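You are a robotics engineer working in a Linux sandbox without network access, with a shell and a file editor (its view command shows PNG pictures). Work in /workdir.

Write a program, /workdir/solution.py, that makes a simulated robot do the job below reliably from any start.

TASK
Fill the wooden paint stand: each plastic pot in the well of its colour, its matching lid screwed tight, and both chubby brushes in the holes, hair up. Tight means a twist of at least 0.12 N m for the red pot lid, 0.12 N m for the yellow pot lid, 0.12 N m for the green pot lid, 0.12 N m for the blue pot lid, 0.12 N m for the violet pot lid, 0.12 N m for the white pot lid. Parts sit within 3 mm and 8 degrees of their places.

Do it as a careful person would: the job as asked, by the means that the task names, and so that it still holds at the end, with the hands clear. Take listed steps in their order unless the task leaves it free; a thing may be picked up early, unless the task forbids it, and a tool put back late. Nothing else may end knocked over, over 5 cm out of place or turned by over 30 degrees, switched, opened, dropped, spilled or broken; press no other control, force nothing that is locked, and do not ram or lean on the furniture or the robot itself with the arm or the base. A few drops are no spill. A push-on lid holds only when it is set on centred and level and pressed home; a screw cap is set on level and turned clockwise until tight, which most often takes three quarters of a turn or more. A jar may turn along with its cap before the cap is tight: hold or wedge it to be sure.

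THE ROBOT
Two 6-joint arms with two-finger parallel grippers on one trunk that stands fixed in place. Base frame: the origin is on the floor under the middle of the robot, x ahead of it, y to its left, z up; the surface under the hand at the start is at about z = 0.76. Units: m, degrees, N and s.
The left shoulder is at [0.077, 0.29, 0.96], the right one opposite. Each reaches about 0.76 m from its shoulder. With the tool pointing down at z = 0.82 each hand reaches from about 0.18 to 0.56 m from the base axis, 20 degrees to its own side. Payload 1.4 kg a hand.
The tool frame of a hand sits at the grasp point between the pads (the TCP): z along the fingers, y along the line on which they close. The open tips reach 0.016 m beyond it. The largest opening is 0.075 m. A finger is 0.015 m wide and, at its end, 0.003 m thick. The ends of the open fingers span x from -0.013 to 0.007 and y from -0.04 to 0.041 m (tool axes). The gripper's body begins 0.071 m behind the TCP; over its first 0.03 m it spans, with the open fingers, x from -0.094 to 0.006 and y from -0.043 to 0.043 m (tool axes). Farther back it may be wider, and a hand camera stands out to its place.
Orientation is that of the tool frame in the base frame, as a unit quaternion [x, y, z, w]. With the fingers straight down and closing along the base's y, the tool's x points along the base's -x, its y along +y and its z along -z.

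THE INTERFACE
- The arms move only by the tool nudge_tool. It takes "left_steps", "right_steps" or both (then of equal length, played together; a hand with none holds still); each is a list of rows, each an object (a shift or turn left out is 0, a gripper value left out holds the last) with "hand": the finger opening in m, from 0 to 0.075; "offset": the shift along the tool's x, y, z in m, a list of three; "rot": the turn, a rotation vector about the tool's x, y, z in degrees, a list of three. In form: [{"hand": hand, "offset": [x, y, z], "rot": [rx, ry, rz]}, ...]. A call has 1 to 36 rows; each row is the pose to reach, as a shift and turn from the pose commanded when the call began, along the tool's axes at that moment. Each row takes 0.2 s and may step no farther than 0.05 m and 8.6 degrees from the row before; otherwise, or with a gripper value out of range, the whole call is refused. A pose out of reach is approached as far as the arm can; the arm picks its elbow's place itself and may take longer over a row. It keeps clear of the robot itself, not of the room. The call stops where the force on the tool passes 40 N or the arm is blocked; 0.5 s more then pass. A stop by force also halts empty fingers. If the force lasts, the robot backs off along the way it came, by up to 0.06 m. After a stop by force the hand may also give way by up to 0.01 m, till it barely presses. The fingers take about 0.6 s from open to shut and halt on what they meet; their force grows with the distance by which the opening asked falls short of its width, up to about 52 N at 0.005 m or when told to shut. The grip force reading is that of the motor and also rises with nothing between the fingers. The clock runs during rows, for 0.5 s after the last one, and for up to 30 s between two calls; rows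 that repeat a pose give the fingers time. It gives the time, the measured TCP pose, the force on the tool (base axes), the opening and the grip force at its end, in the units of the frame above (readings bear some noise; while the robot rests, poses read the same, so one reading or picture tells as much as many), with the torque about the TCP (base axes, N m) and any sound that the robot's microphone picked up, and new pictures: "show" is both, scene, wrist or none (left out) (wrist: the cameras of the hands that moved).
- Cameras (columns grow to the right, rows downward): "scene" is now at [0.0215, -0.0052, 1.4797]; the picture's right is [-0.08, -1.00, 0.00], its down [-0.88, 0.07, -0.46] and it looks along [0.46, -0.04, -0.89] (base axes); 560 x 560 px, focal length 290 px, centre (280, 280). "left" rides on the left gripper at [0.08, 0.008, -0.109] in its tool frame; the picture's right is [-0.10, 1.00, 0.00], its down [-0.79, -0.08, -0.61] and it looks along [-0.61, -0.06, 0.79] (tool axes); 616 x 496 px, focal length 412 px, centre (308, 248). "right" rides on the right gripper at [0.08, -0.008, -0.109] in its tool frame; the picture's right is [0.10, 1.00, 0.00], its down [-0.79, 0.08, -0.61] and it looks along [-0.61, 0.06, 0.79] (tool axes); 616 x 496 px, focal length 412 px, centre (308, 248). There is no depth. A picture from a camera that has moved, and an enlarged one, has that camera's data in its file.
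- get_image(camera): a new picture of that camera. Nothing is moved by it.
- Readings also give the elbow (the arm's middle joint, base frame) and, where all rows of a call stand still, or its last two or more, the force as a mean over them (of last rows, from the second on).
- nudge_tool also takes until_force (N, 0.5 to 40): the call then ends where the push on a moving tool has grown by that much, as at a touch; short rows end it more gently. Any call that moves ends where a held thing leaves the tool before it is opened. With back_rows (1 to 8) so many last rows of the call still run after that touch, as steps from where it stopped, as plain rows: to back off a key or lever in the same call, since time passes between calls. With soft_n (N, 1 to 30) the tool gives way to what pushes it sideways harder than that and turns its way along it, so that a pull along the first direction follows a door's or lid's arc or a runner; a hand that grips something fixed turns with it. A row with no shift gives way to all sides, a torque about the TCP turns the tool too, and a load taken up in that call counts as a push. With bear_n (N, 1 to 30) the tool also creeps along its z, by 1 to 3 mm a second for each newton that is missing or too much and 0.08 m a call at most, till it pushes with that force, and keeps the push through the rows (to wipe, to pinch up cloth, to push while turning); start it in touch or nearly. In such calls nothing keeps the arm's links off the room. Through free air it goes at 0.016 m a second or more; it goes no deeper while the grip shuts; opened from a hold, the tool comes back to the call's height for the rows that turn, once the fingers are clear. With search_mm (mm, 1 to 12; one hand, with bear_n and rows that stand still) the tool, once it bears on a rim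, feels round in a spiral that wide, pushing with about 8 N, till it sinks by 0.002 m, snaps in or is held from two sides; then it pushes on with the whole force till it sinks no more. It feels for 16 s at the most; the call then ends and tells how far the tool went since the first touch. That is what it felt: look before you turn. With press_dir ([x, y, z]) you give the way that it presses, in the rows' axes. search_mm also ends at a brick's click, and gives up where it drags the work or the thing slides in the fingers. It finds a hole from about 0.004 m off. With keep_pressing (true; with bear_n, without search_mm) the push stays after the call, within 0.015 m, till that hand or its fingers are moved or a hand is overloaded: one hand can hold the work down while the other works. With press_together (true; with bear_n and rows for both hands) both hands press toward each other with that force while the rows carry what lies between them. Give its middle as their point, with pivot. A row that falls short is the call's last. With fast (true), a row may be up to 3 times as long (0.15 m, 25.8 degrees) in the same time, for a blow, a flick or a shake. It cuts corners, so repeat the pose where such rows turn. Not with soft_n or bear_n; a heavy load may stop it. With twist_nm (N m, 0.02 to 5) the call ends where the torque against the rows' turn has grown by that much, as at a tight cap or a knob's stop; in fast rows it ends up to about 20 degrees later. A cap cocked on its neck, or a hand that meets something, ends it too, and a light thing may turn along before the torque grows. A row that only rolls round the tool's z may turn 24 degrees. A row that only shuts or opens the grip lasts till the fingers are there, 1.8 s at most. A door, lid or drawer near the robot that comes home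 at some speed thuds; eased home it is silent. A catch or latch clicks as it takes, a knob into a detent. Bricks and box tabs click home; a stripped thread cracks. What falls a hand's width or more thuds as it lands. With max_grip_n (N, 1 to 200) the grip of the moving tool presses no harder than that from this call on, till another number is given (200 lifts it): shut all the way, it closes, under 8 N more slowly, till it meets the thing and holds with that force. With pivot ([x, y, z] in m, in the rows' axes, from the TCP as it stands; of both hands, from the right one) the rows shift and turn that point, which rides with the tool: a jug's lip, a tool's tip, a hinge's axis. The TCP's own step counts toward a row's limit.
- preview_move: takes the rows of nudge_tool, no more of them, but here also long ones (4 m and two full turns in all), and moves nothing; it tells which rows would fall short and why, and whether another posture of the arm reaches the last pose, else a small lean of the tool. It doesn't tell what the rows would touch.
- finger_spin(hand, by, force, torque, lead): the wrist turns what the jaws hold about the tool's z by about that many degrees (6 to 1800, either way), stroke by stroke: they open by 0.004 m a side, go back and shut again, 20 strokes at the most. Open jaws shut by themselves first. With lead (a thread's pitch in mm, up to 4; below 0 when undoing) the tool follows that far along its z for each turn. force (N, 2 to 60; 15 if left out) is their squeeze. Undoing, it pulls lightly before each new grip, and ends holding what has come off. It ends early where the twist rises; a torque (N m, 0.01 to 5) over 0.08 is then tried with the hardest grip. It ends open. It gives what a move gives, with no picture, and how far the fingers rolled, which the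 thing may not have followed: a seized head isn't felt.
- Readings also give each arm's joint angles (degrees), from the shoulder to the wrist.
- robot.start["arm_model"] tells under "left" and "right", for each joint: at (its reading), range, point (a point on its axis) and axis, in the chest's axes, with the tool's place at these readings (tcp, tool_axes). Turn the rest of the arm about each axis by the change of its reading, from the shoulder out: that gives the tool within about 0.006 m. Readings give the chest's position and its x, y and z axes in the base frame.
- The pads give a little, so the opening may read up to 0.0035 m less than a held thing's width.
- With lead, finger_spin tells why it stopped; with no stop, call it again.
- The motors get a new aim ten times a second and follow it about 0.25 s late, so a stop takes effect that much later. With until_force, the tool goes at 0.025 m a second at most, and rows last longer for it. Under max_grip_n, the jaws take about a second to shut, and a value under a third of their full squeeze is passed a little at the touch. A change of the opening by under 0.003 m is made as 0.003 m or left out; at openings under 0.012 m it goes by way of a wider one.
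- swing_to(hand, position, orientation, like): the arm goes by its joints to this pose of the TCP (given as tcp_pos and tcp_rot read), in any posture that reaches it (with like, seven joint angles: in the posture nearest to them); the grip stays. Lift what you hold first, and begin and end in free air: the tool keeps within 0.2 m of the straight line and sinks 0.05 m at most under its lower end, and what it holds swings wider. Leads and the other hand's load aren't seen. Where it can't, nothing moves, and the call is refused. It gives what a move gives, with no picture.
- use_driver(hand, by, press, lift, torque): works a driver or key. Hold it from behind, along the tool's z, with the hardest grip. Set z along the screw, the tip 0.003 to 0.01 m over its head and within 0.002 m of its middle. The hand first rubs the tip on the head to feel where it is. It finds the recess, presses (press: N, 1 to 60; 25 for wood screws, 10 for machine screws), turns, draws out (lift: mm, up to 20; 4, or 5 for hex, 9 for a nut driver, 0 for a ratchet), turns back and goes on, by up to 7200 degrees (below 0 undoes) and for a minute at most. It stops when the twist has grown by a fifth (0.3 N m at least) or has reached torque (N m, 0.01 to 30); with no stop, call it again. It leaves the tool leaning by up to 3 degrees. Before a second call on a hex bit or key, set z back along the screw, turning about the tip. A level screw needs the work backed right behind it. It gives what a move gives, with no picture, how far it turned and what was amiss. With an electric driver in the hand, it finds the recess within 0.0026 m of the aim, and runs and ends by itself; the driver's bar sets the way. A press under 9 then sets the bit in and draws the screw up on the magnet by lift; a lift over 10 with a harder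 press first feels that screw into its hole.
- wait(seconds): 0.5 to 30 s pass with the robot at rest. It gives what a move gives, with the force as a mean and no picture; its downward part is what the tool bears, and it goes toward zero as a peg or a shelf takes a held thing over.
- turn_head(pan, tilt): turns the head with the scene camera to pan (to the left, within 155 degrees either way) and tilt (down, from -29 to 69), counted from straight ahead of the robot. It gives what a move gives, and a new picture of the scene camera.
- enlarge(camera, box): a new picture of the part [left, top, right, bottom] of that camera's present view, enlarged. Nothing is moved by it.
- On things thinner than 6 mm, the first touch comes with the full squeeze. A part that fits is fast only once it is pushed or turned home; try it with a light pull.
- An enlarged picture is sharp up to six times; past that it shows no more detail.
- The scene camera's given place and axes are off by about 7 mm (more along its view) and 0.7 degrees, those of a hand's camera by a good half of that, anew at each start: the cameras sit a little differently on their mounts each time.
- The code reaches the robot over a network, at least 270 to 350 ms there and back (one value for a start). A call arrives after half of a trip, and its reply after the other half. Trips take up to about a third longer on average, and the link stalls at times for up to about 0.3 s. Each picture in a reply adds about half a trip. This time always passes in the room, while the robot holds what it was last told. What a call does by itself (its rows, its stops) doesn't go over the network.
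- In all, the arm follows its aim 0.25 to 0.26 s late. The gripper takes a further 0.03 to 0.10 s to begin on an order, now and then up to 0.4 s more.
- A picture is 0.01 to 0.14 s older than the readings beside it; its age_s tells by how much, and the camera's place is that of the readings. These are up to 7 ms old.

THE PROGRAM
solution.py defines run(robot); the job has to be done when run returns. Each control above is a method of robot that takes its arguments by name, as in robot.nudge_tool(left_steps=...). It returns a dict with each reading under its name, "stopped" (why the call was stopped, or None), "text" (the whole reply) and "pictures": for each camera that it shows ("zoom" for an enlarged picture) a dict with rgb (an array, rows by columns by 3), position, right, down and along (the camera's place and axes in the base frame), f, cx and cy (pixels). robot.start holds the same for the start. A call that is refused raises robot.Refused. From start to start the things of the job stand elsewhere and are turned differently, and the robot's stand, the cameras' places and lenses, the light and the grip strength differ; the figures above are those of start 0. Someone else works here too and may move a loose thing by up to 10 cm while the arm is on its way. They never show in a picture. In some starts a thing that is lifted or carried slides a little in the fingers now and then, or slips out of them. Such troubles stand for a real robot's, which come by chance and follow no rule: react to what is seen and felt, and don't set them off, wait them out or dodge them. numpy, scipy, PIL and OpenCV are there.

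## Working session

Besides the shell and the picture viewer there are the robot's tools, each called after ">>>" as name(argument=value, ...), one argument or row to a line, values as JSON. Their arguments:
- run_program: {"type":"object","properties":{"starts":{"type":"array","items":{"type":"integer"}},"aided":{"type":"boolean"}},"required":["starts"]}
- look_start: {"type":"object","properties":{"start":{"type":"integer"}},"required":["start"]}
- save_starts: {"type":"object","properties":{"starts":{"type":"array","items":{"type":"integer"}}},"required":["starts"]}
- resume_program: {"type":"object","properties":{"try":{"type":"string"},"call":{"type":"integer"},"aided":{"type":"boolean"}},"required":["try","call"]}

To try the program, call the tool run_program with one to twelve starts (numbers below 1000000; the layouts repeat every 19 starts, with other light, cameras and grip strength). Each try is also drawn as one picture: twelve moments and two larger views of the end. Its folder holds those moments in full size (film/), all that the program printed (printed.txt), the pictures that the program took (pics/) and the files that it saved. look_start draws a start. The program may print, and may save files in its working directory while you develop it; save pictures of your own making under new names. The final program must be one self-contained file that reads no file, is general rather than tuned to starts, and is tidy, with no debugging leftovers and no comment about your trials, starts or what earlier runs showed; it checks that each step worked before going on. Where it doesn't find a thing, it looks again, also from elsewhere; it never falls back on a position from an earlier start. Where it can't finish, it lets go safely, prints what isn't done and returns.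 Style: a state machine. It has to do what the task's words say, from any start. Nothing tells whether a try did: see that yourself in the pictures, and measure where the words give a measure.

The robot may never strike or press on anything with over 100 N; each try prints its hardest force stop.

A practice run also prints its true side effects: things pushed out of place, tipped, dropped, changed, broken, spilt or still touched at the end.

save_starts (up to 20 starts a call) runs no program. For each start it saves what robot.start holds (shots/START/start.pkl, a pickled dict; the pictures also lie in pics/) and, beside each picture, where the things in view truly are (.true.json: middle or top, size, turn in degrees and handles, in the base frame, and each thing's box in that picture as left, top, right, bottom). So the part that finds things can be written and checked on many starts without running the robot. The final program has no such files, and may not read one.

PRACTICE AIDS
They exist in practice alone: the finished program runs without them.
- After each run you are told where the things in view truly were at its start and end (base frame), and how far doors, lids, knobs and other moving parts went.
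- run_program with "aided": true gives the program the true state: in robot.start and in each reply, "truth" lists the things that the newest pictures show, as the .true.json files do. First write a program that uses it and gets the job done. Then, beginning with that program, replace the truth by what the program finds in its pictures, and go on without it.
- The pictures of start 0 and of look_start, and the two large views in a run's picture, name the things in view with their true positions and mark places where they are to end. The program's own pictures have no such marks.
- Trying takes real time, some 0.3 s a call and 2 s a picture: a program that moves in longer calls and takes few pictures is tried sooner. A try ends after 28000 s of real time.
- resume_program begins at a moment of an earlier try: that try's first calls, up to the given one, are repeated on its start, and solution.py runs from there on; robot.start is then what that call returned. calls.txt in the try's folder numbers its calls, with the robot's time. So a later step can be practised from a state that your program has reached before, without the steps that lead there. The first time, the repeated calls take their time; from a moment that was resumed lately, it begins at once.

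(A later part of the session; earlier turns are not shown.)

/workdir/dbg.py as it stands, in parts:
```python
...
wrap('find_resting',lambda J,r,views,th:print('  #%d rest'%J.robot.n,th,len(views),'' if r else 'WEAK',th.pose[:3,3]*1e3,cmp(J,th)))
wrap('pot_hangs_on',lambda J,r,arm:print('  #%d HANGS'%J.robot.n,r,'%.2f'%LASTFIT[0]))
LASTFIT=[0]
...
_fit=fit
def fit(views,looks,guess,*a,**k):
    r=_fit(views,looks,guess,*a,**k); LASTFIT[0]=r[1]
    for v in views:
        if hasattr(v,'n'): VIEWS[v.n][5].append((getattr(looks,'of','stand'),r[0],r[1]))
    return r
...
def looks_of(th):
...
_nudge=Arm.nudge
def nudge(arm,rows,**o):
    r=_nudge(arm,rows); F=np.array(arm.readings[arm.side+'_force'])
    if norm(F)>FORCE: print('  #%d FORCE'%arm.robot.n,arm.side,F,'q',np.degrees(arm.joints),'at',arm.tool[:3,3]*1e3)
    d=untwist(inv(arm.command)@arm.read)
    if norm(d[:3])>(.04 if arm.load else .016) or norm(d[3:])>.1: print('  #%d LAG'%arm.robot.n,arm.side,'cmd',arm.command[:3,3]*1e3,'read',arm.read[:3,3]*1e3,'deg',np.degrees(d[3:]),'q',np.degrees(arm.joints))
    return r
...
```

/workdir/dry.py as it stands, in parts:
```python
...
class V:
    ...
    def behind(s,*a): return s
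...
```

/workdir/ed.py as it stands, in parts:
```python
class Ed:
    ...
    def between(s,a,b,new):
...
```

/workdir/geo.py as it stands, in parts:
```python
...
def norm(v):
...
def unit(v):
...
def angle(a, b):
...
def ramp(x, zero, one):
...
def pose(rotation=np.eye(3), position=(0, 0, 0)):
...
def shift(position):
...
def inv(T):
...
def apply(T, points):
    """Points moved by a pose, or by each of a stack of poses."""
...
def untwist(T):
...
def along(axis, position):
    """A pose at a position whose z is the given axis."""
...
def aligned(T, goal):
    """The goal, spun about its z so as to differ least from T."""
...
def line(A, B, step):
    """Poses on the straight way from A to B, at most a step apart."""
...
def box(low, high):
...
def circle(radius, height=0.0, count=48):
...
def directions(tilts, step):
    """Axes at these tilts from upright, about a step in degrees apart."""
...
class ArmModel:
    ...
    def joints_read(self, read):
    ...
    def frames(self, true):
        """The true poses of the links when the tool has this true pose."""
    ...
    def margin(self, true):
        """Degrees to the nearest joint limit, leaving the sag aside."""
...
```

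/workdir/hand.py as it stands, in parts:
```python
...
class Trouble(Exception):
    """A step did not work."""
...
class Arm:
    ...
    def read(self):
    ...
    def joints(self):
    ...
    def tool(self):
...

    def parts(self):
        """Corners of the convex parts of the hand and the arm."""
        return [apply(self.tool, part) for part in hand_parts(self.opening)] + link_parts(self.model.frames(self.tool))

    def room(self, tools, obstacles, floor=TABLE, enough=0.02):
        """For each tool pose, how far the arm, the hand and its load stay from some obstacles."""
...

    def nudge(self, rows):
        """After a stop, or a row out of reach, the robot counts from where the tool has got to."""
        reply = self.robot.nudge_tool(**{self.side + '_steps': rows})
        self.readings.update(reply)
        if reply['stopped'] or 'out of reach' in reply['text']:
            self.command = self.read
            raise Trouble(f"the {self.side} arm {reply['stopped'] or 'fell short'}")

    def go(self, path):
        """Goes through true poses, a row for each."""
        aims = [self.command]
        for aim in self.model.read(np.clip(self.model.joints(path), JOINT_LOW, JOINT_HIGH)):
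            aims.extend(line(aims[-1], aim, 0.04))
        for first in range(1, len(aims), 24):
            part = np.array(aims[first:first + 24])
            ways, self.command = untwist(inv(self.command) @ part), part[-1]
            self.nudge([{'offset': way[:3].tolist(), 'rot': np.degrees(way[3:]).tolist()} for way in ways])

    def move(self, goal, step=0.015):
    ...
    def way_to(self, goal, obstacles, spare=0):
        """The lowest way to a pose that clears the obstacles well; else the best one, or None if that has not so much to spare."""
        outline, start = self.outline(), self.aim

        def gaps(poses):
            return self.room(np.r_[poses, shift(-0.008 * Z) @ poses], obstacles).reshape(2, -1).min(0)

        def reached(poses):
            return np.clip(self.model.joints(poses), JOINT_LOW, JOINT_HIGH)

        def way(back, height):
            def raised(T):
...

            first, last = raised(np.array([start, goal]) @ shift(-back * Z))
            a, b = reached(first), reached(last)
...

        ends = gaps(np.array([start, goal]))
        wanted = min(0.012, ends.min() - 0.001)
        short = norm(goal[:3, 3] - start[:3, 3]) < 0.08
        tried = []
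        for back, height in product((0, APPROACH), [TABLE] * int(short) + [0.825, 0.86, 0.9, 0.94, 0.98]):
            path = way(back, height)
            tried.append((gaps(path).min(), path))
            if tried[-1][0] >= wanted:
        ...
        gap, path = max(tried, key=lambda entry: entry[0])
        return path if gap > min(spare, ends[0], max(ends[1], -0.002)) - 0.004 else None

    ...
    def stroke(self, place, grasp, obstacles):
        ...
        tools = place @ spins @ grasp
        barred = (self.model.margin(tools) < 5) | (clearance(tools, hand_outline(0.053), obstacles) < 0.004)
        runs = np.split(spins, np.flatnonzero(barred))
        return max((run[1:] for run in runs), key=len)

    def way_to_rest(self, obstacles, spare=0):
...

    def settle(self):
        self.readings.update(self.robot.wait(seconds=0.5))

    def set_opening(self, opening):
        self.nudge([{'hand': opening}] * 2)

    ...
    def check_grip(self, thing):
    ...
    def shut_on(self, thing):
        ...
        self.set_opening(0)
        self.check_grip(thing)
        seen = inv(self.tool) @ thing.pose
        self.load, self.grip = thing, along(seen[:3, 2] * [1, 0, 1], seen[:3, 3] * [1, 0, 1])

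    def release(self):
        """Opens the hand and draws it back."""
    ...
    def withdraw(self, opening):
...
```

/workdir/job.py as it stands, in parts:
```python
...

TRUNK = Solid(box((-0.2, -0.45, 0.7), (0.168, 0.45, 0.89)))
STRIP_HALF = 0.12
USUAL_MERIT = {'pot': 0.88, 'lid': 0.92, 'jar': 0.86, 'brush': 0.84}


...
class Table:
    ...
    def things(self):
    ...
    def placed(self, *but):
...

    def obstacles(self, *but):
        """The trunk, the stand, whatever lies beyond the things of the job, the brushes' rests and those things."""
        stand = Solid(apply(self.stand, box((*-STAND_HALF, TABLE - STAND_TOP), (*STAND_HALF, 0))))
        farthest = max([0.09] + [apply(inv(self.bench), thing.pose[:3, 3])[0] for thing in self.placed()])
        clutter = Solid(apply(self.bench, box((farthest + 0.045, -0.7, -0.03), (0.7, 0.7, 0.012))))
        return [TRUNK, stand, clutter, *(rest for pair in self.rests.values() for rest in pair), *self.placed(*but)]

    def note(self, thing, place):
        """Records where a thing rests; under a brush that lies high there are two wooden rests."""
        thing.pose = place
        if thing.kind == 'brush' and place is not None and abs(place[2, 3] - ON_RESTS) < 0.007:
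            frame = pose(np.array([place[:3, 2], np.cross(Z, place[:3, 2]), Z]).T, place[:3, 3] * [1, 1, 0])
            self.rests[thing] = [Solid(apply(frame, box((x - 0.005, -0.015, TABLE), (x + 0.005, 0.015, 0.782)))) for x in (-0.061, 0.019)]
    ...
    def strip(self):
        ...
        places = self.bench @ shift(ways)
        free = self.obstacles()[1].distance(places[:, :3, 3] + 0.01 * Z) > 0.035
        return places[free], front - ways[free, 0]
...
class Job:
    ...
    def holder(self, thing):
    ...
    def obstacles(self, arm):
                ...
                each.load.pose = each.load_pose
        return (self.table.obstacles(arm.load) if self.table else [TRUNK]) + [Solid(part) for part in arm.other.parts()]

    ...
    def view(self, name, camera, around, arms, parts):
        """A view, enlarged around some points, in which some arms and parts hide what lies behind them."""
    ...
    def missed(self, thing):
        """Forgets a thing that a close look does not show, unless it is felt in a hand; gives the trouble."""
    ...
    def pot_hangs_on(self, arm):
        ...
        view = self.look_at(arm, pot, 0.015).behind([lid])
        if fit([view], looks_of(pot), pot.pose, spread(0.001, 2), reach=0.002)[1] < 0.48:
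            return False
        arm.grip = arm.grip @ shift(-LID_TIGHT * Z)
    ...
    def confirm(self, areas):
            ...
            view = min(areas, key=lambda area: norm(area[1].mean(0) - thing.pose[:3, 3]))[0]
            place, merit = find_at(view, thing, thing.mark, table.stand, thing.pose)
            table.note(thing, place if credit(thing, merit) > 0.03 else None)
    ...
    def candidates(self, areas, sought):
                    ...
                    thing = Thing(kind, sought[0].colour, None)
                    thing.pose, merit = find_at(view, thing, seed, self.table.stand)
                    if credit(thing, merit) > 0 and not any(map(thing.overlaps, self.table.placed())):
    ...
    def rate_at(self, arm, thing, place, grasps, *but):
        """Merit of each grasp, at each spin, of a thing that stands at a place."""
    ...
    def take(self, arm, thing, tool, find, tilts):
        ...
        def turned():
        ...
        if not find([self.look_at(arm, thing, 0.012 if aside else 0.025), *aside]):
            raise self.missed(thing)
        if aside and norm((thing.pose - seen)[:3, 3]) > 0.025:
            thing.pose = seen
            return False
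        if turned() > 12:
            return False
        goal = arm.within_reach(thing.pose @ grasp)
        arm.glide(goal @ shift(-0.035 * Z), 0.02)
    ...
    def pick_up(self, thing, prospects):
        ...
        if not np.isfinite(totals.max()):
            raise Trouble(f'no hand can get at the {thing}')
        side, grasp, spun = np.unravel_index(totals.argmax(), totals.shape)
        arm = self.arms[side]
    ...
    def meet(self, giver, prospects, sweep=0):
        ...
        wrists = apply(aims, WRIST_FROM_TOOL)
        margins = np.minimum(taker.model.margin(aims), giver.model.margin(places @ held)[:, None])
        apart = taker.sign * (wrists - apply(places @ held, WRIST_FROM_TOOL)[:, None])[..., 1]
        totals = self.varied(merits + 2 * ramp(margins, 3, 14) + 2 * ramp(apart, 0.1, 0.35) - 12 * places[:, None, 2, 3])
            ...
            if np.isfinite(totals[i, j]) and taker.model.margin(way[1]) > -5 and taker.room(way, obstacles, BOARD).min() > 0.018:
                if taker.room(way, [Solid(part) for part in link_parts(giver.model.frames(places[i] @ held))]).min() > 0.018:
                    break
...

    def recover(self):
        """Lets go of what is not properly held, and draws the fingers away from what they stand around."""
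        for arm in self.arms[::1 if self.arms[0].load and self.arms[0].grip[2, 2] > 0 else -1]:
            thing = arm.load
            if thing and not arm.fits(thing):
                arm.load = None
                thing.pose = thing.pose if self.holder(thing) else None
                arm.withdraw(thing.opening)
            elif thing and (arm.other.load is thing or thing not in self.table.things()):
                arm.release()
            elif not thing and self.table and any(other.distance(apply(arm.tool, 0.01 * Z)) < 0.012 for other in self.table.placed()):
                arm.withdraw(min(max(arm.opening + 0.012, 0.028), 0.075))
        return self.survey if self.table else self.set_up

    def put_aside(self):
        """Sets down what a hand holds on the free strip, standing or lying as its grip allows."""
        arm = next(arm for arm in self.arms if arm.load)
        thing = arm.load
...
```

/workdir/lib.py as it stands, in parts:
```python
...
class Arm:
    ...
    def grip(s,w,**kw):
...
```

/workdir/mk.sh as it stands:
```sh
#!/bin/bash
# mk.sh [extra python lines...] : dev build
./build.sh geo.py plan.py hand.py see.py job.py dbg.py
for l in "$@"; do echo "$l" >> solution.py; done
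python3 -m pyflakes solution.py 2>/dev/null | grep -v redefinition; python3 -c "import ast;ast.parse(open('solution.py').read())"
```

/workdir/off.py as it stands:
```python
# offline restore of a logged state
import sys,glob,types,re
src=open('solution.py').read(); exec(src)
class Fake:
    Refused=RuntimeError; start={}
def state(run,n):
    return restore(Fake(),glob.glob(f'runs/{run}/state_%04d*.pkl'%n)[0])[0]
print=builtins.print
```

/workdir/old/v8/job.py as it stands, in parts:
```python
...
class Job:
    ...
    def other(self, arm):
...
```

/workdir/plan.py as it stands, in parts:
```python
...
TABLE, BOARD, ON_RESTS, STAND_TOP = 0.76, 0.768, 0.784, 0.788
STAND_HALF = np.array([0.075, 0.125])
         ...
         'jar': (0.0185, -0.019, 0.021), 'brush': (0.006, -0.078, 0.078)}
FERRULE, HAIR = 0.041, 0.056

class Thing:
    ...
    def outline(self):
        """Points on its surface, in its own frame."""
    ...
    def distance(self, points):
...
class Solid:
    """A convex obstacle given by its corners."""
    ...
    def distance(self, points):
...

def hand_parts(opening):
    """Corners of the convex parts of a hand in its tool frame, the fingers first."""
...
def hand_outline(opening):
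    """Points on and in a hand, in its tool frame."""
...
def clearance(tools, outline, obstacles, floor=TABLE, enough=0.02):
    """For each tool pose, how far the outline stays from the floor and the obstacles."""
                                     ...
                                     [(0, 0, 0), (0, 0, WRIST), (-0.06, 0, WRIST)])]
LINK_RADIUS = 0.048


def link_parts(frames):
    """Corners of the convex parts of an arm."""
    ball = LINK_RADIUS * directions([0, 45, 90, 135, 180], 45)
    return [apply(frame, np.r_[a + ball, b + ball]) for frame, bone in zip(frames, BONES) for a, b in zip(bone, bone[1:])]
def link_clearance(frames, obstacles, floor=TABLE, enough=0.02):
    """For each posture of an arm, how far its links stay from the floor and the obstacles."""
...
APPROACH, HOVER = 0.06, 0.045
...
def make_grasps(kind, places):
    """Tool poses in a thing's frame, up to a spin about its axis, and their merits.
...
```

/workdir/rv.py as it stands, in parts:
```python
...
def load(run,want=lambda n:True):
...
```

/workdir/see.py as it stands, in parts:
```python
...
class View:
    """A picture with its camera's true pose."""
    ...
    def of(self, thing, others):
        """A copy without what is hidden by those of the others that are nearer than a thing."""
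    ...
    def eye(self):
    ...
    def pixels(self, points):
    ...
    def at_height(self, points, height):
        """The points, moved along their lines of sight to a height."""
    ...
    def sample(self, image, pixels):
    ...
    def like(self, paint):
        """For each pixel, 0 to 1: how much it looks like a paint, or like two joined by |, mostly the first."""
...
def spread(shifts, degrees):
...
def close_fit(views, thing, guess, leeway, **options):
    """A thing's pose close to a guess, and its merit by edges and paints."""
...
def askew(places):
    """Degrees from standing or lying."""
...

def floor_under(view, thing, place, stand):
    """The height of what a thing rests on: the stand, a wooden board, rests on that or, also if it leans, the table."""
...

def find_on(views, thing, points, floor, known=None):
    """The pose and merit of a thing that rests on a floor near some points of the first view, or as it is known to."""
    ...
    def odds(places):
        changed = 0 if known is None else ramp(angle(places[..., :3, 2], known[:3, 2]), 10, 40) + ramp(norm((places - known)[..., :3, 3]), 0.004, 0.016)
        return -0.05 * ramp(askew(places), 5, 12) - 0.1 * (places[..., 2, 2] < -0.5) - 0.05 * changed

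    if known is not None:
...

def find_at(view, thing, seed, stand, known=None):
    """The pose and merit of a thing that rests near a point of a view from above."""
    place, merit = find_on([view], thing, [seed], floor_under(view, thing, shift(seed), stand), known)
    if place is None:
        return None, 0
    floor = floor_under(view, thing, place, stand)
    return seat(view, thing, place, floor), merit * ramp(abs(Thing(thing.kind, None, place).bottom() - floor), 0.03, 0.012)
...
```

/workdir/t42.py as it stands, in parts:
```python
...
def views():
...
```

```bash
cd /workdir && grep -H "robot's body" runs/*/log.txt | cut -c1-200; grep -H "at its end" runs/0[45]*/log.txt | cut -c1-200; cat > t71.py <<'EOF'
exec(open('off.py').read())
np.set_printoptions(precision=0,suppress=True,linewidth=170)
for run,n in [('059_start154',1355),('056_start145',1469),('056_start145',1482),('053_start124',1438),('051_start120',1725),('049_start105',1509),('059_start152',1283)]:
  for mode in ('true','read'):
    J=state(run,n); print(run,n,mode,end=' ')
    if mode=='read':
        for a in J.arms: a.model.errors=0*a.model.errors
    for a in J.arms:
        P=a.other.parts(); F=a.model.frames(a.tool[None])
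        h=[Solid(p) for p in P[:8]]; l=[Solid(p) for p in P[8:]]
        print('|',a.side,'hand-hand %.0f hand-link %.0f link-link %.0f trunk %.0f'%tuple(1e3*x[0] for x in (clearance(a.tool[None],a.outline(),h,0,.1),clearance(a.tool[None],a.outline(),l,0,.1),link_clearance(F,l,0,.1),clearance(a.tool[None],a.outline(),[TRUNK],0,.1))),end=' ')
    print()
EOF
OMP_NUM_THREADS=1 python3 t71.py
```

```text
runs/032_start11/log.txt:  #127 SAYS nudge_tool right hand out of reach, approached as far as the arm can: row 3 (row 3: the arm would meet the robot's body; short by 0.005 m and 0.0 degrees) | right 
runs/032_start11/log.txt:  #142 SAYS nudge_tool right hand out of reach, approached as far as the arm can: row 3 (row 3: the arm would meet the robot's body; short by 0.004 m and 0.0 degrees) | right 
runs/051_start123/log.txt:  #1395 SAYS nudge_tool right hand out of reach, approached as far as the arm can: row 6 (row 6: the arm would meet the robot's body; short by 0.004 m and 0.0 degrees)
runs/059_start152/log.txt:  #1283 SAYS nudge_tool right hand out of reach, approached as far as the arm can: row 2 (row 2: the arm would meet the robot's body; short by 0.0 m and 6.0 degrees)
runs/051_start112/log.txt:  #1888 SAYS nudge_tool right hand out of reach, approached as far as the arm can: row 16 (row 16: joint 4 at its end (1 is at the shoulder); short by 0.006 m and 4.0 degrees
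runs/056_start142/log.txt:  #1328 SAYS nudge_tool right hand out of reach, approached as far as the arm can: row 3 (row 3: joint 4 at its end (1 is at the shoulder); short by 0.007 m and 0.0 degrees)
runs/056_start146/log.txt:  #860 SAYS nudge_tool left hand out of reach, approached as far as the arm can: row 2 (row 2: joint 4 at its end (1 is at the shoulder); short by 0.004 m and 4.0 degrees) | 
runs/059_start150/log.txt:  #1571 SAYS nudge_tool left hand out of reach, approached as far as the arm can: row 2 (row 2: joint 4 at its end (1 is at the shoulder); short by 0.005 m and 7.0 degrees)
runs/059_start152/log.txt:  #1384 SAYS nudge_tool right hand out of reach, approached as far as the arm can: row 1 (row 1: joint 4 at its end (1 is at the shoulder); short by 0.008 m and 3.0 degrees)
059_start154 1355 true | left hand-hand 60 hand-link 48 link-link 18 trunk 99 | right hand-hand 50 hand-link 100 link-link 17 trunk 100 
059_start154 1355 read | left hand-hand 45 hand-link 60 link-link 21 trunk 100 | right hand-hand 47 hand-link 100 link-link 16 trunk 100 
056_start145 1469 true | left hand-hand 11 hand-link 21 link-link -11 trunk 100 | right hand-hand 17 hand-link 100 link-link -4 trunk 100 
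056_start145 1469 read | left hand-hand 10 hand-link 13 link-link -15 trunk 100 | right hand-hand 9 hand-link 100 link-link -10 trunk 100 
056_start145 1482 true | left hand-hand 13 hand-link 21 link-link -10 trunk 100 | right hand-hand 14 hand-link 100 link-link -4 trunk 100 
056_start145 1482 read | left hand-hand 9 hand-link 14 link-link -14 trunk 100 | right hand-hand 7 hand-link 100 link-link -9 trunk 100 
053_start124 1438 true | left hand-hand 25 hand-link 100 link-link 65 trunk 100 | right hand-hand 34 hand-link -12 link-link 71 trunk 100 
053_start124 1438 read | left hand-hand 22 hand-link 97 link-link 62 trunk 100 | right hand-hand 26 hand-link -11 link-link 64 trunk 100 
051_start120 1725 true | left hand-hand 12 hand-link 36 link-link 0 trunk 100 | right hand-hand 17 hand-link 94 link-link 3 trunk 100 
051_start120 1725 read | left hand-hand 12 hand-link 25 link-link -7 trunk 100 | right hand-hand 12 hand-link 96 link-link -5 trunk 100 
049_start105 1509 true | left hand-hand 8 hand-link 10 link-link 64 trunk 100 | right hand-hand 11 hand-link 78 link-link 50 trunk 100 
049_start105 1509 read | left hand-hand 5 hand-link 4 link-link 51 trunk 100 | right hand-hand 1 hand-link 68 link-link 39 trunk 100 
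059_start152 1283 true | left hand-hand 100 hand-link 100 link-link 100 trunk 94 | right hand-hand 100 hand-link 100 link-link 100 trunk 15 
059_start152 1283 read | left hand-hand 100 hand-link 100 link-link 100 trunk 93 | right hand-hand 100 hand-link 100 link-link 100 trunk -7 
```

```bash
cd /workdir && cat > t72.py <<'EOF'
exec(open('off.py').read())
np.set_printoptions(precision=2,suppress=True,linewidth=170)
import re
def mk(raw):
    cam,f,c,op,im,fits=raw; v=View(dict(rgb=cv2.imdecode(im,1)[...,::-1],f=f,cx=c[0]+.5,cy=c[1]+.5),cam); v.open=(cv2.imdecode(op,0)>0).astype(np.float32); return v
res={True:[],False:[]}
for d in sorted(glob.glob('runs/05[69]_start*')):
    ev=re.findall(r'#(\d+) HANGS (\w+) ([\d.]+)',open(d+'/log.txt').read()); V=pickle.load(open(d+'/views.pkl','rb'))
    for n,r,m in ev:
        n=int(n); of,P,s=V[n][5][0]
        if r=='True' and float(m)>.86 and of[1]!='white': continue
        pot=Thing(*of,P); lid=Thing('lid',of[1],P@shift(.017*Z)); v=mk(V[n]).behind([lid]); row=[float(m)]
        for lee,reach in ((spread(.001,2),.002),(spread(.002,4),.003),(spread(.003,6),.004)):
            row.append(fit([v],looks_of(pot),P,lee,reach=reach)[1])
        top=P@shift(.017*Z); guesses=top@along(directions([0,4],4*57.3/57.3*15),np.zeros(3))
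        gs=[top@aligned(np.eye(4),g)@shift(-.017*Z) for g in along(directions([0,5],4),np.zeros(3))]
        row.append(max(fit([v],looks_of(pot),g,spread(.001,2),reach=.002)[1] for g in gs))
        row.append(close_fit([v],pot,P,spread(.002,4))[1])
        print(d[5:],n,of[1],r,np.array(row),len(gs))
EOF
OMP_NUM_THREADS=1 python3 t72.py
```

```text
056_start136 1448 white True [0.99 1.   1.   1.   1.   0.54] 9
056_start137 614 violet True [0.86 0.88 0.87 0.87 0.88 0.47] 9
056_start137 820 yellow True [0.86 0.83 0.83 0.85 0.87 0.44] 9
056_start137 1219 white False [0.22 0.2  0.2  0.22 0.23 0.21] 9
056_start137 1278 white True [0.98 1.   1.   1.   1.   0.55] 9
056_start138 1440 white True [1.   1.   1.   1.   1.   0.53] 9
056_start139 999 blue False [0.05 0.04 0.09 0.09 0.08 0.16] 9
056_start139 1025 blue False [0.04 0.04 0.05 0.08 0.06 0.12] 9
056_start139 1051 blue False [0.03 0.02 0.07 0.09 0.06 0.14] 9
056_start139 1327 white False [0.1  0.09 0.13 0.14 0.13 0.11] 9
056_start139 1388 white True [0.99 0.99 1.   1.   1.   0.56] 9
056_start140 861 yellow True [0.83 0.83 0.85 0.87 0.87 0.44] 9
056_start140 1365 white True [0.97 0.98 1.   1.   0.98 0.55] 9
056_start141 783 yellow True [0.86 0.87 0.85 0.84 0.87 0.45] 9
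056_start141 959 blue False [0.23 0.23 0.24 0.21 0.3  0.16] 9
056_start141 1188 white True [1.   1.   1.   1.   1.   0.54] 9
056_start142 570 violet True [0.86 0.84 0.85 0.85 0.85 0.47] 9
056_start142 1156 white True [1.   1.   1.   1.   1.   0.56] 9
056_start143 628 violet True [0.85 0.84 0.85 0.85 0.84 0.45] 9
056_start143 1237 white True [1.   1.   1.   1.   1.   0.54] 9
056_start144 1392 white True [1.   1.   1.   1.   1.   0.56] 9
056_start145 1354 white True [1.   1.   1.   1.   1.   0.54] 9
056_start146 1342 white False [0.16 0.17 0.26 0.29 0.29 0.22] 9
056_start146 1366 white False [0.29 0.27 0.3  0.28 0.29 0.24] 9
056_start146 1390 white False [0.18 0.21 0.19 0.18 0.24 0.19] 9
056_start146 1456 white True [0.97 0.99 1.   1.   1.   0.54] 9
056_start147 1205 white True [0.99 1.   1.   0.99 1.   0.57] 9
059_start148 1102 white True [1.   1.   1.   1.   1.   0.54] 9
059_start149 1293 white True [1.   1.   1.   1.   1.   0.54] 9
059_start150 673 violet True [0.83 0.8  0.8  0.81 0.8  0.43] 9
059_start150 1559 white True [1.   0.97 0.97 0.97 1.   0.54] 9
059_start150 1612 white True [1.   0.97 1.   1.   1.   0.56] 9
059_start151 1208 white True [1.   1.   1.   1.   1.   0.55] 9
059_start152 1044 yellow True [0.65 0.66 0.73 0.77 0.89 0.39] 9
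059_start152 1648 white False [0.46 0.43 0.95 0.95 0.97 0.58] 9
059_start152 1652 white False [0.48 0.48 0.52 0.52 0.92 0.34] 9
059_start152 1936 white True [0.99 1.   1.   1.   1.   0.55] 9
059_start153 568 violet True [0.84 0.86 0.88 0.89 0.88 0.47] 9
059_start153 1101 white True [1.   1.   1.   1.   1.   0.55] 9
059_start154 624 violet True [0.82 0.8  0.79 0.79 0.8  0.41] 9
059_start154 860 yellow True [0.84 0.85 0.84 0.84 0.89 0.44] 9
059_start154 1199 white True [1.   1.   1.   1.   1.   0.55] 9
059_start155 1299 white True [0.99 1.   0.98 1.   1.   0.55] 9
059_start156 611 violet True [0.86 0.84 0.84 0.71 0.84 0.45] 9
059_start156 1231 white True [1.   1.   1.   1.   1.   0.55] 9
059_start157 583 violet True [0.82 0.75 0.78 0.79 0.77 0.42] 9
059_start157 1114 white True [1.   1.   1.   1.   1.   0.55] 9
059_start158 348 green False [0.32 0.3  0.29 0.25 0.33 0.18] 9
059_start158 917 yellow True [0.86 0.91 0.96 0.93 0.91 0.5 ] 9
059_start158 1127 blue False [0.04 0.03 0.05 0.07 0.05 0.11] 9
059_start158 1456 white True [0.98 0.99 1.   1.   1.   0.54] 9
059_start159 1487 white True [0.96 0.96 0.97 0.97 0.97 0.55] 9
```

```bash
cd /workdir && cat ed.py && cat > e12.py <<'EOF'
from ed import Ed
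with Ed('plan.py') as e:
    e('''def link_parts(frames):
    """Corners of the convex parts of an arm."""
    ball = LINK_RADIUS * directions''','''def link_parts(frames, berth=0):
    """Corners of the convex parts of an arm, with a berth around them."""
    ball = (LINK_RADIUS + berth) * directions''')
    e("LINK_RADIUS = 0.048","LINK_RADIUS, BERTH = 0.048, 0.018")
with Ed('hand.py') as e:
    e('''    def parts(self):
        """Corners of the convex parts of the hand and the arm."""
        return [apply(self.tool, part) for part in hand_parts(self.opening)] + link_parts(self.model.frames(self.tool))
''','''    def parts(self, berth=0):
        """Corners of the convex parts of the hand and the arm."""
        return [apply(self.tool, part) for part in hand_parts(self.opening)] + link_parts(self.model.frames(self.tool), berth)

    def solids(self):
        """The hand and the arm as obstacles for the other arm."""
        return [Solid(part) for part in self.parts(BERTH)]
''')
    e.between("    def nudge(self, rows):","    def go(self, path):",'''    def nudge(self, rows, end):
        """Plays rows that lead to a pose. A stop leaves the robot aiming at where the tool is, a row out of reach as far off as before."""
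        lag = self.model.joints_read(self.command) - self.joints
        reply = self.robot.nudge_tool(**{self.side + '_steps': rows})
        self.readings.update(reply)
        self.command = end
        if reply['stopped'] or 'out of reach' in reply['text']:
            self.command = self.read if reply['stopped'] else self.model.read(self.joints + lag)
            raise Trouble(f"the {self.side} arm {reply['stopped'] or 'fell short'}")

''')
    e('''            ways, self.command = untwist(inv(self.command) @ part), part[-1]
            self.nudge([{'offset': way[:3].tolist(), 'rot': np.degrees(way[3:]).tolist()} for way in ways])
''','''            ways = untwist(inv(self.command) @ part)
            self.nudge([{'offset': way[:3].tolist(), 'rot': np.degrees(way[3:]).tolist()} for way in ways], part[-1])
''')
    e("self.nudge([{'hand': opening}] * 2)","self.nudge([{'hand': opening}] * 2, self.command)")
    e('''        outline, start = self.outline(), self.aim

''','''        outline, start = self.outline(), self.aim
        ends = np.array([start, goal])
        drawn_in = shift(0.1 * unit((self.model.root - ends)[:, :3, 3] * [1, 1, 0])) @ ends

''')
    e("def way(back, height):","def way(turns, height):")
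    e("first, last = raised(np.array([start, goal]) @ shift(-back * Z))","first, last = raised(turns)")
    e('''        ends = gaps(np.array([start, goal]))
        wanted = min(0.012, ends.min() - 0.001)
''','''        at_start, at_goal = gaps(ends)
        wanted = min(0.012, at_start - 0.001, at_goal - 0.001)
''')
    e('''for back, height in product((0, APPROACH), [TABLE] * int(short) + [0.825, 0.86, 0.9, 0.94, 0.98]):
            path = way(back, height)''','''for turns, height in product((ends, ends @ shift(-APPROACH * Z), drawn_in), [TABLE] * int(short) + [0.825, 0.86, 0.9, 0.94, 0.98]):
            path = way(turns, height)''')
    e("min(spare, ends[0], max(ends[1], -0.002))","min(spare, at_start, max(at_goal, -0.002))")
    e('''        barred = (self.model.margin(tools) < 5) | (clearance(tools, hand_outline(0.053), obstacles) < 0.004)
        runs = np.split(spins, np.flatnonzero(barred))
''','''        outline, as_read = hand_outline(0.053), self.model.read(self.model.joints(tools))
        gaps = np.minimum(clearance(tools, outline, obstacles), clearance(as_read, outline, [TRUNK], 0))
        runs = np.split(spins, np.flatnonzero((self.model.margin(tools) < 5) | (gaps < 0.004)))
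''')
    e('''    def settle(self):''','''    def shy_off(self, obstacles):
        """Moves a little way to where there is the most room, if the other arm is close."""
        if self.room(self.tool[None], self.other.solids(), 0)[0] < 0.015:
            ways = shift(np.array([0.02, 0.04])[:, None, None] * directions([0, 45, 90], 45)) @ self.aim
            rooms = np.mean([self.room(tools, obstacles, enough=0.06) for tools in ways], 0)
            self.move(ways[1, (rooms - (self.model.margin(ways[1]) < 0)).argmax()])

    def settle(self):''')
    e('''        self.check_grip(thing)
        seen =''','''        self.check_grip(thing)
        if thing.kind == 'brush' and self.opening < HAIR_WIDTH:
            raise Trouble(f'the {self.side} hand has met the hair of the {thing}')
        seen =''')
with Ed('plan.py') as e:
    e("FERRULE, HAIR = 0.041, 0.056","FERRULE, HAIR, HAIR_WIDTH = 0.041, 0.056, 0.0095")
    e('''def hand_parts(opening):''','''TRUNK = Solid(box((-0.2, -0.45, 0.7), (0.168, 0.45, 0.89)))


def hand_parts(opening):''')
with Ed('see.py') as e:
    e.between("def floor_under(view, thing, place, stand):","def find_on(","")
    e('''        changed = 0 if known is None else ramp(angle(places[..., :3, 2], known[:3, 2]), 10, 40) + ramp(norm((places - known)[..., :3, 3]), 0.004, 0.016)
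        return -0.05 * ramp(askew(places), 5, 12) - 0.1 * (places[..., 2, 2] < -0.5) - 0.05 * changed
''','''        doubt = 0.05 * ramp(askew(places), 5, 12) + 0.1 * (places[..., 2, 2] < -0.5)
        if known is not None:
            moved = (places - known)[..., :3, 3]
            doubt = doubt + 0.05 * ramp(angle(places[..., :3, 2], known[:3, 2]), 10, 40) + 0.05 * ramp(norm(moved), 0.004, 0.016)
            if thing.kind == 'brush' and len(views) > 1:
                doubt = doubt + 0.2 * ramp(np.abs(moved @ known[:3, 2]), 0.006, 0.012)
        return -doubt
''')
    e("def find_at(view, thing, seed, stand, known=None):","def find_at(view, thing, seed, floor_under, known=None):")
    e("floor_under(view, thing, shift(seed), stand), known)","floor_under(view, thing, shift(seed)), known)")
    e("floor = floor_under(view, thing, place, stand)","floor = floor_under(view, thing, place)")
with Ed('job.py') as e:
    e("TRUNK = Solid(box((-0.2, -0.45, 0.7), (0.168, 0.45, 0.89)))\n","")
    e('''    def obstacles(self, *but):
        """The trunk, the stand, whatever lies beyond the things of the job, the brushes' rests and those things."""
        stand = Solid(apply(self.stand, box((*-STAND_HALF, TABLE - STAND_TOP), (*STAND_HALF, 0))))
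''','''    def block(self):
        """The stand as a solid."""
        return Solid(apply(self.stand, box((*-STAND_HALF, TABLE - STAND_TOP), (*STAND_HALF, 0))))

    def obstacles(self, *but):
        """The trunk, the stand, whatever lies beyond the things of the job, the brushes' rests and those things."""
''')
    e("return [TRUNK, stand, clutter,","return [TRUNK, self.block(), clutter,")
    e("self.obstacles()[1].distance(places","self.block().distance(places")
    e('''    def note(self, thing, place):
        """Records where a thing rests; under a brush that lies high there are two wooden rests."""
        thing.pose = place
        if thing.kind == 'brush' and place is not None and abs(place[2, 3] - ON_RESTS) < 0.007:
''','''    def may_be_propped(self, thing, place):
        """Whether a thing can lie on rests at a place: only a brush does, where one was first seen."""
        gaps = [rest.distance(place[:3, 3]) for pair in self.rests.values() for rest in pair]
        return thing.kind == 'brush' and (len(self.rests) < len(self.brushes) or min(gaps) < 0.03)

    def floor_under(self, view, thing, place):
        """The height of what a thing rests on: the stand, a wooden board, rests on that or, also if it leans, the table."""
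        if (np.abs(apply(inv(self.stand), place[:3, 3])[:2]) < STAND_HALF).all():
            return STAND_TOP
        around = circle(0.03, BOARD) + place[:3, 3] * [1, 1, 0]
        around = around[self.block().distance(view.at_height(around, STAND_TOP)) > 0.003]
        wood, table = (view.sample(view.like(paint), view.pixels(around[None])).sum() for paint in ('wood', 'table'))
        if wood < max(table, 8) or askew(place) > 9:
            return TABLE
        return ON_RESTS - thing.radius if self.may_be_propped(thing, place) else BOARD

    def note(self, thing, place):
        """Records where a thing rests; under a brush that lies high there are two wooden rests."""
        thing.pose = place
        if place is not None and self.may_be_propped(thing, place) and abs(place[2, 3] - ON_RESTS) < 0.007:
''')
    e("+ [Solid(part) for part in arm.other.parts()]","+ arm.other.solids()")
    e("find_at(view, thing, thing.mark, table.stand, thing.pose)","find_at(view, thing, thing.mark, table.floor_under, thing.pose)")
    e("find_at(view, thing, seed, self.table.stand)","find_at(view, thing, seed, self.table.floor_under)")
    e('''        if fit([view], looks_of(pot), pot.pose, spread(0.001, 2), reach=0.002)[1] < 0.48:
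''','''        guesses = lid.pose @ along(directions([0, 5], 4), np.zeros(3)) @ inv(lid.pose) @ pot.pose
        if max(fit([view], looks_of(pot), guess, spread(0.001, 2), reach=0.002)[1] for guess in guesses) < 0.55:
''')
    e('''        if turned() > 12:
            return False
''','''        if turned() > 12 or (not self.holder(thing) and (thing.pose @ grasp)[2, 3] < tool[2, 3] - 0.006):
            return False
''')
    e('''            raise Trouble(f'no hand can get at the {thing}')
''','''            self.missed(thing)
            raise Trouble(f'no hand can get at the {thing}')
''')
    e('''        margins = np.minimum(taker.model.margin(aims), giver.model.margin(places @ held)[:, None])
''','''        margins = np.minimum(taker.model.margin(aims), giver.model.margin(places[:, None] @ swept).min(1, keepdims=True))
''')
    e("link_parts(giver.model.frames(places[i] @ held))]).min() > 0.018:","link_parts(giver.model.frames(places[i] @ held), BERTH)]).min() > 0.01:")
    e.between("    def recover(self):","    def put_aside(self):",'''    def recover(self):
        """Lets go of what is not properly held, and draws the hands away from what they stand around and from each other."""
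        for arm in sorted(self.arms, key=lambda arm: (arm.fits(arm.load), arm.grip[2, 2] < 0) if arm.load else (True, True)):
            thing = arm.load
            if thing and not arm.fits(thing):
                arm.load = None
                thing.pose = thing.pose if self.holder(thing) else None
                arm.withdraw(thing.opening)
            elif thing and (arm.other.load is thing or thing not in self.table.things()):
                arm.release()
            elif not thing and self.table and any(other.distance(apply(arm.tool, 0.01 * Z)) < 0.012 for other in self.table.placed()):
                arm.withdraw(min(max(arm.opening + 0.012, 0.028), 0.075))
        for arm in sorted(self.arms, key=lambda arm: arm.load is not None):
            arm.shy_off(self.obstacles(arm))
        return self.survey if self.table else self.set_up

''')
with Ed('dbg.py') as e:
    e('''def nudge(arm,rows,**o):
    r=_nudge(arm,rows);''','''def nudge(arm,rows,end):
    r=_nudge(arm,rows,end);''')
    e("    r=_fit(views,looks,guess,*a,**k); LASTFIT[0]=r[1]","    r=_fit(views,looks,guess,*a,**k); LASTFIT.append(r[1])")
    e("'%.2f'%LASTFIT[0]","'%.2f'%max(LASTFIT[-9:])")
EOF
python3 e12.py && ./mk.sh "STOP=lambda J,n:sum(J.troubles.values())>12" "FORCE=24" && cat dry.py
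```

```text
class Ed:
    def __init__(s,f): s.f=f; s.s=open(f).read()
    def __enter__(s): return s
    def __call__(s,a,b):
        assert s.s.count(a)==1,(s.f,s.s.count(a),a)
        s.s=s.s.replace(a,b)
    def between(s,a,b,new):
        i=s.s.index(a); j=s.s.index(b,i); s.s=s.s[:i]+new+s.s[j:]
    def __exit__(s,*e):
        if e[0] is None: open(s.f,'w').write(s.s)
# planning dry run with perfect tracking and no pictures
exec(open(sys.argv[1] if (sys:=__import__('sys')) and False else 'off.py').read())
import inspect
np.set_printoptions(precision=0,suppress=True,linewidth=170)
def print(*a): OUT.append(' '.join(map(str,a)))
OUT=[]
class V:
    def __init__(s,arm): s.camera=arm.camera; s.eye=s.camera[:3,3]
    def behind(s,*a): return s
    def of(s,*a): return s
def nudge(arm,rows):
    if 'hand' in rows[0]:
        if rows[0]['hand']: arm.readings[arm.side+'_grip_width']=rows[0]['hand']
        else: arm.readings[arm.side+'_grip_width']-=.016
    else:
        arm.readings[arm.side+'_tcp_pos']=arm.command[:3,3]; arm.readings[arm.side+'_tcp_rot']=Rotation.from_matrix(arm.command[:3,:3]).as_quat()
    JOB[0].robot.n+=1
Arm.nudge=nudge; Arm.fits=lambda a,t:True; Arm.settle=lambda a:None; Arm.release=_release; Arm.press=lambda a,d:None
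_go=Arm.go; WORST=[]
def go(arm,path):
    J=JOB[0]; path=np.array(path); F=arm.model.frames(path); o=[Solid(p) for p in arm.other.parts()]
    g=min(link_clearance(F,o+J.table.obstacles(arm.load),BOARD,.03).min(),clearance(path,arm.outline(),o[8:],0,.03).min())
    who=[f.function for f in inspect.stack()[1:8] if f.function not in('g','travel','<lambda>','<genexpr>')][:3]
    h=clearance(path,arm.outline(),o[:8],0,.03).min() if 'travel' in [f.function for f in inspect.stack()[1:3]] else 1
    WORST.append((g,h,who))
    if g<.009 or h<.006: print('TIGHT links %.0f hands %.0f'%(g*1e3,h*1e3),arm.side,J.task,who[:2],min([(round(1e3*link_clearance(F,[x],0,.03).min()),i) for i,x in enumerate(o+J.table.obstacles(arm.load))]),round(1e3*link_clearance(F,[],BOARD,.03).min()),np.degrees(arm.model.joints(path[-1])))
    _go(arm,path)
Arm.go=go
Job.look=lambda J,arm,around=None:V(arm); Job.look_down=lambda J,a:V(J.arms[0])
Job.find_resting=lambda J,v,t:True
def find_held(J,v,h,l,fan=93): h.load.pose=h.load_pose; return .9 if RNG.random()<.7 else .4
Job.find_held=find_held
def anchor(J,v): return np.eye(4)
Job.anchor=anchor
fit=lambda *a,**k:(None,1,0); find_standing=lambda v,p:p.pose; find_home=lambda v,t,h:(h,.9); find_near=lambda v,t,g,*a:(g,.9)
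Job.feel_end=lambda J,a:None
def insert(J,arm,goal,d,b): arm.glide(aligned(arm.load_pose,goal)@inv(arm.grip)); return True
Job.insert=insert
def wring(J,arm,helper):
    axis,start=arm.load_pose,arm.aim; arm.go(axis@spin(-np.arange(0,151,10.))@inv(axis)@start); return True
Job.wring=wring
def survey(J): J.park_both(); return J.choose
Job.survey=survey
COUNT=Counter()
for nm in ('meet','pick_up','set_down'):
    def mk(f,nm):
        def g(*a,**k): COUNT[nm]+=1; return f(*a,**k)
        return g
    setattr(Job,nm,mk(getattr(Job,nm),nm))
for run in sys.argv[1:]:
    RNG=np.random.default_rng(0); OUT.clear(); WORST.clear(); COUNT.clear(); t0=time.time()
    J,st=restore(Fake(),sorted(glob.glob(f'runs/{run}/state_*_stage_pot.pkl'))[0]); JOB[0]=J
    for t in J.table.things():
        if t.pose is None: J.troubles[t if t.kind=='brush' else t.colour]=9
    J.run(J.choose)
    builtins.print(run,'done',len(J.done),dict(COUNT),'worst %.0f'%(1e3*min(w[0] for w in WORST)),'%.0f s'%(time.time()-t0))
    for l in OUT:
        if l.startswith(('TIGHT','trouble','not done')): builtins.print('    ',l[:150])
    sys.stdout.flush()
```

```bash
cd /workdir && cat > e13.py <<'EOF'
from ed import Ed
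with Ed('job.py') as e:
    e('''        around = around[self.block().distance(view.at_height(around, STAND_TOP)) > 0.003]
        wood, table = (view.sample(view.like(paint), view.pixels(around[None])).sum() for paint in ('wood', 'table'))
''','''        off_stand = self.block().distance(view.at_height(around, STAND_TOP)) > 0.003
        wood, table = (view.sample(view.like(paint), view.pixels(around[None]))[0, off_stand].sum() for paint in ('wood', 'table'))
''')
with Ed('dry.py') as e:
    e("def nudge(arm,rows):\n","def nudge(arm,rows,end):\n    arm.command=end\n")
EOF
python3 e13.py && ./mk.sh "STOP=lambda J,n:sum(J.troubles.values())>12" "FORCE=24" && cat > t73.py <<'EOF'
exec(open('off.py').read())
np.set_printoptions(precision=0,suppress=True,linewidth=170)
V=pickle.load(open('runs/059_start154/views.pkl','rb'))
J=state('059_start154',1355); L,R=J.arms
thin=lambda a:[Solid(p) for p in a.other.parts()]
def show(a,path): print(a.side,len(path),'\n',path[:14:2,:3,3]*1e3,'\n links',link_clearance(a.model.frames(path),thin(a),0,.1)[:16]*1e3,'\n room',a.room(path,J.obstacles(a),TABLE,.1)[:16]*1e3)
show(L,L.way_to_rest(J.obstacles(L),-np.inf))
for a in J.arms:
    a.move=lambda g,a=a:show(a,line(a.aim,g,.01)); a.shy_off(J.obstacles(a))
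tool=V[1354][0]@inv(L.model.mount); L.command=L.model.read(L.model.joints(tool)); L.readings['left_tcp_pos']=L.command[:3,3]; L.readings['left_tcp_rot']=Rotation.from_matrix(L.command[:3,:3]).as_quat()
show(L,L.way_to_rest(J.obstacles(L),-np.inf))
# 156: fallen brush
def mk(raw):
    cam,f,c,op,im,fits=raw; v=View(dict(rgb=cv2.imdecode(im,1)[...,::-1],f=f,cx=c[0]+.5,cy=c[1]+.5),cam); v.open=(cv2.imdecode(op,0)>0).astype(np.float32); return v
V=pickle.load(open('runs/059_start156/views.pkl','rb'))
J=state('059_start156',1359); b=J.table.brushes[0]; J.table.rests[b]=[Solid(box((.4,-.15,.76),(.41,-.12,.78)))]
p,m=find_at(mk(V[1357]),b,b.mark,J.table.floor_under); print(p[:3,3]*1e3,m); b.pose=p
for h in (-.06,-.04,-.02,0,.04):
  for a in (.006,.012):
    g,m=make_grasps('brush',[(h,a,0)])
    print(h,a,[ (int(np.isfinite(r).sum()), float(r.max().round(2))) for arm in J.arms for r in [J.rate_at(arm,b,b.pose,g)]])
EOF
OMP_NUM_THREADS=1 python3 t73.py
```

```text
left 38 
 [[343. -85. 993.]
 [365. -62. 992.]
 [403. -14. 990.]
 [433.  39. 988.]
 [456.  94. 987.]
 [470. 150. 986.]
 [476. 207. 985.]] 
 links [ 18.  18.  18.  21.  26.  32.  20.  14.   3.   8.  15.  29. 100. 100. 100. 100.] 
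 room [ 1.  1.  2.  4.  9. 13. 11.  9.  3.  8. 15. 29. 74. 74. 74. 74.]
left 5 
 [[343. -77. 993.]
 [343. -61. 993.]
 [343. -45. 993.]] 
 links [24. 31. 38. 44. 51.] 
 room [ 8. 14. 21. 28. 34.]
right 5 
 [[ 468. -106.  943.]
 [ 462. -116.  954.]
 [ 457. -125.  965.]] 
 links [-2. -4. -6. -6. -5.] 
 room [-2. -4. -6. -6. -5.]
left 47 
 [[378. -86. 889.]
 [356. -60. 889.]
 [335. -34. 889.]
 [325. -21. 889.]
 [359.  21. 893.]
 [386.  68. 898.]
 [405. 117. 903.]] 
 links [ 71.  73.  75.  78.  91. 100. 100. 100. 100.  88.  68.  50.  38.  35.  54. 100.] 
 room [51. 51. 51. 47. 37. 26. 26. 37. 48. 50. 48. 50. 38. 35. 54. 75.]
[620. -43. 766.] 0.8921885553756553
-0.06 0.006 [(0, -inf), (0, -inf)]
-0.06 0.012 [(0, -inf), (1, 0.94)]
-0.04 0.006 [(0, -inf), (0, -inf)]
-0.04 0.012 [(0, -inf), (0, -inf)]
-0.02 0.006 [(0, -inf), (0, -inf)]
-0.02 0.012 [(0, -inf), (0, -inf)]
0 0.006 [(0, -inf), (0, -inf)]
0 0.012 [(0, -inf), (0, -inf)]
0.04 0.006 [(0, -inf), (0, -inf)]
0.04 0.012 [(0, -inf), (0, -inf)]
```

```bash
cd /workdir && (OMP_NUM_THREADS=1 python3 dry.py 059_start148 059_start150 059_start152 059_start154 059_start156 > d1.txt 2>&1 & OMP_NUM_THREADS=1 python3 dry.py 059_start149 059_start151 059_start153 059_start155 059_start157 > d2.txt 2>&1; wait); cat d1.txt d2.txt | grep -v twirl
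```

```text
059_start148 done 8 {'pick_up': 15, 'meet': 7, 'set_down': 7} worst 24 62 s
059_start150 done 8 {'pick_up': 15, 'set_down': 7, 'meet': 6} worst 24 46 s
059_start152 done 8 {'pick_up': 14, 'set_down': 6, 'meet': 8} worst 16 58 s
059_start154 done 8 {'pick_up': 17, 'set_down': 9, 'meet': 7} worst 18 100 s
059_start156 done 8 {'pick_up': 20, 'meet': 7, 'set_down': 12} worst 6 96 s
     TIGHT links 6 hands 1000 left chubby brush ['move', 'withdraw'] (6, 13) 30 [-63.  44. 121. -76. -64.  -3.]
     TIGHT links 7 hands 30 left chubby brush ['park', 'park'] (7, 13) 30 [72.  9. 90. 81. -0. -0.]
059_start149 done 8 {'pick_up': 19, 'set_down': 11, 'meet': 8} worst 20 79 s
059_start151 done 8 {'pick_up': 18, 'set_down': 10, 'meet': 7} worst 30 56 s
059_start153 done 8 {'pick_up': 15, 'set_down': 7, 'meet': 7} worst 19 68 s
059_start155 done 8 {'pick_up': 17, 'set_down': 9, 'meet': 7} worst 21 103 s
059_start157 done 8 {'pick_up': 15, 'set_down': 7, 'meet': 7} worst 4 68 s
```

```bash
cd /workdir && for f in runs/0[45]*_start*/log.txt; do awk -v f=$f '/^#[0-9]+ /{st=$0} /^trouble.*(left the tool|does not hold)/{split(st,a," "); print f, a[1],a[2],a[3],a[4], substr($0,10,70)}' $f; done | sed 's/runs.//;s/.log.txt//' | awk '$1>="047"' | cut -c1-150; ls -d runs/04[7-9]_start* runs/05*_start* | wc -l
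```

```text
048_start12 #76 set_lid red t=192 the right hand, 0 mm open, does not hold the red lid
048_start17 #1337 stage_pot blue t=2182 the left arm stopped in row 6 (left hand): the held thing left the too
048_start8 #1269 set_lid white t=2602 the left hand, 0 mm open, does not hold the white lid
049_start101 #75 set_lid red t=183 the right hand, 0 mm open, does not hold the red lid
049_start101 #1811 plant_brush chubby brush the right hand, 0 mm open, does not hold the chubby brush
049_start103 #1352 plant_brush chubby brush the left hand, 0 mm open, does not hold the chubby brush
049_start103 #1375 plant_brush chubby brush the left hand, 0 mm open, does not hold the chubby brush
049_start103 #1450 plant_brush chubby brush the left hand, 0 mm open, does not hold the chubby brush
049_start103 #1473 plant_brush chubby brush the left hand, 0 mm open, does not hold the chubby brush
049_start103 #1495 plant_brush chubby brush the left hand, 0 mm open, does not hold the chubby brush
049_start109 #369 screw_lid green t=728 the right arm stopped in row 9 (right hand): the held thing left the t
049_start110 #596 stage_pot violet t=1119 the left hand, 0 mm open, does not hold the violet pot
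049_start110 #649 stage_pot violet t=1226 the left hand, 0 mm open, does not hold the violet pot
049_start110 #715 stage_pot yellow t=1384 the left hand, 0 mm open, does not hold the yellow pot
049_start110 #1618 set_lid violet t=3095 the right hand, 0 mm open, does not hold the violet lid
050_start110 #509 set_lid violet t=972 the right hand, 0 mm open, does not hold the violet lid
053_start127 #980 tighten_lid yellow t=1631 the left hand, 0 mm open, does not hold the yellow jar
053_start128 #1107 stage_pot white t=2053 the left arm stopped in row 8 (left hand): the held thing left the too
053_start131 #154 tighten_lid red t=328 the left hand, 0 mm open, does not hold the red jar
056_start144 #217 seat_jar red t=434 the right arm stopped in row 14 (right hand): the held thing left the 
056_start145 #298 stage_pot green t=601 the left arm stopped in row 4 (left hand): the held thing left the too
056_start145 #1049 set_lid blue t=2036 the right arm stopped in row 16 (right hand): the held thing left the 
056_start146 #1244 set_lid white t=2325 the right arm stopped in row 8 (right hand): the held thing left the t
057_start137 #1371 plant_brush chubby brush the right arm stopped in row 24 (right hand): the held thing left the 
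059_start149 #173 tighten_lid red t=396 the right arm stopped in row 1 (right hand): the held thing left the t
059_start151 #695 set_lid yellow t=1362 the right hand, 0 mm open, does not hold the yellow lid
059_start154 #262 stage_pot green t=550 the left arm stopped in row 4 (left hand): the held thing left the too
059_start156 #1321 plant_brush chubby brush the left arm stopped in row 18 (right hand): the held thing left the t
79
```

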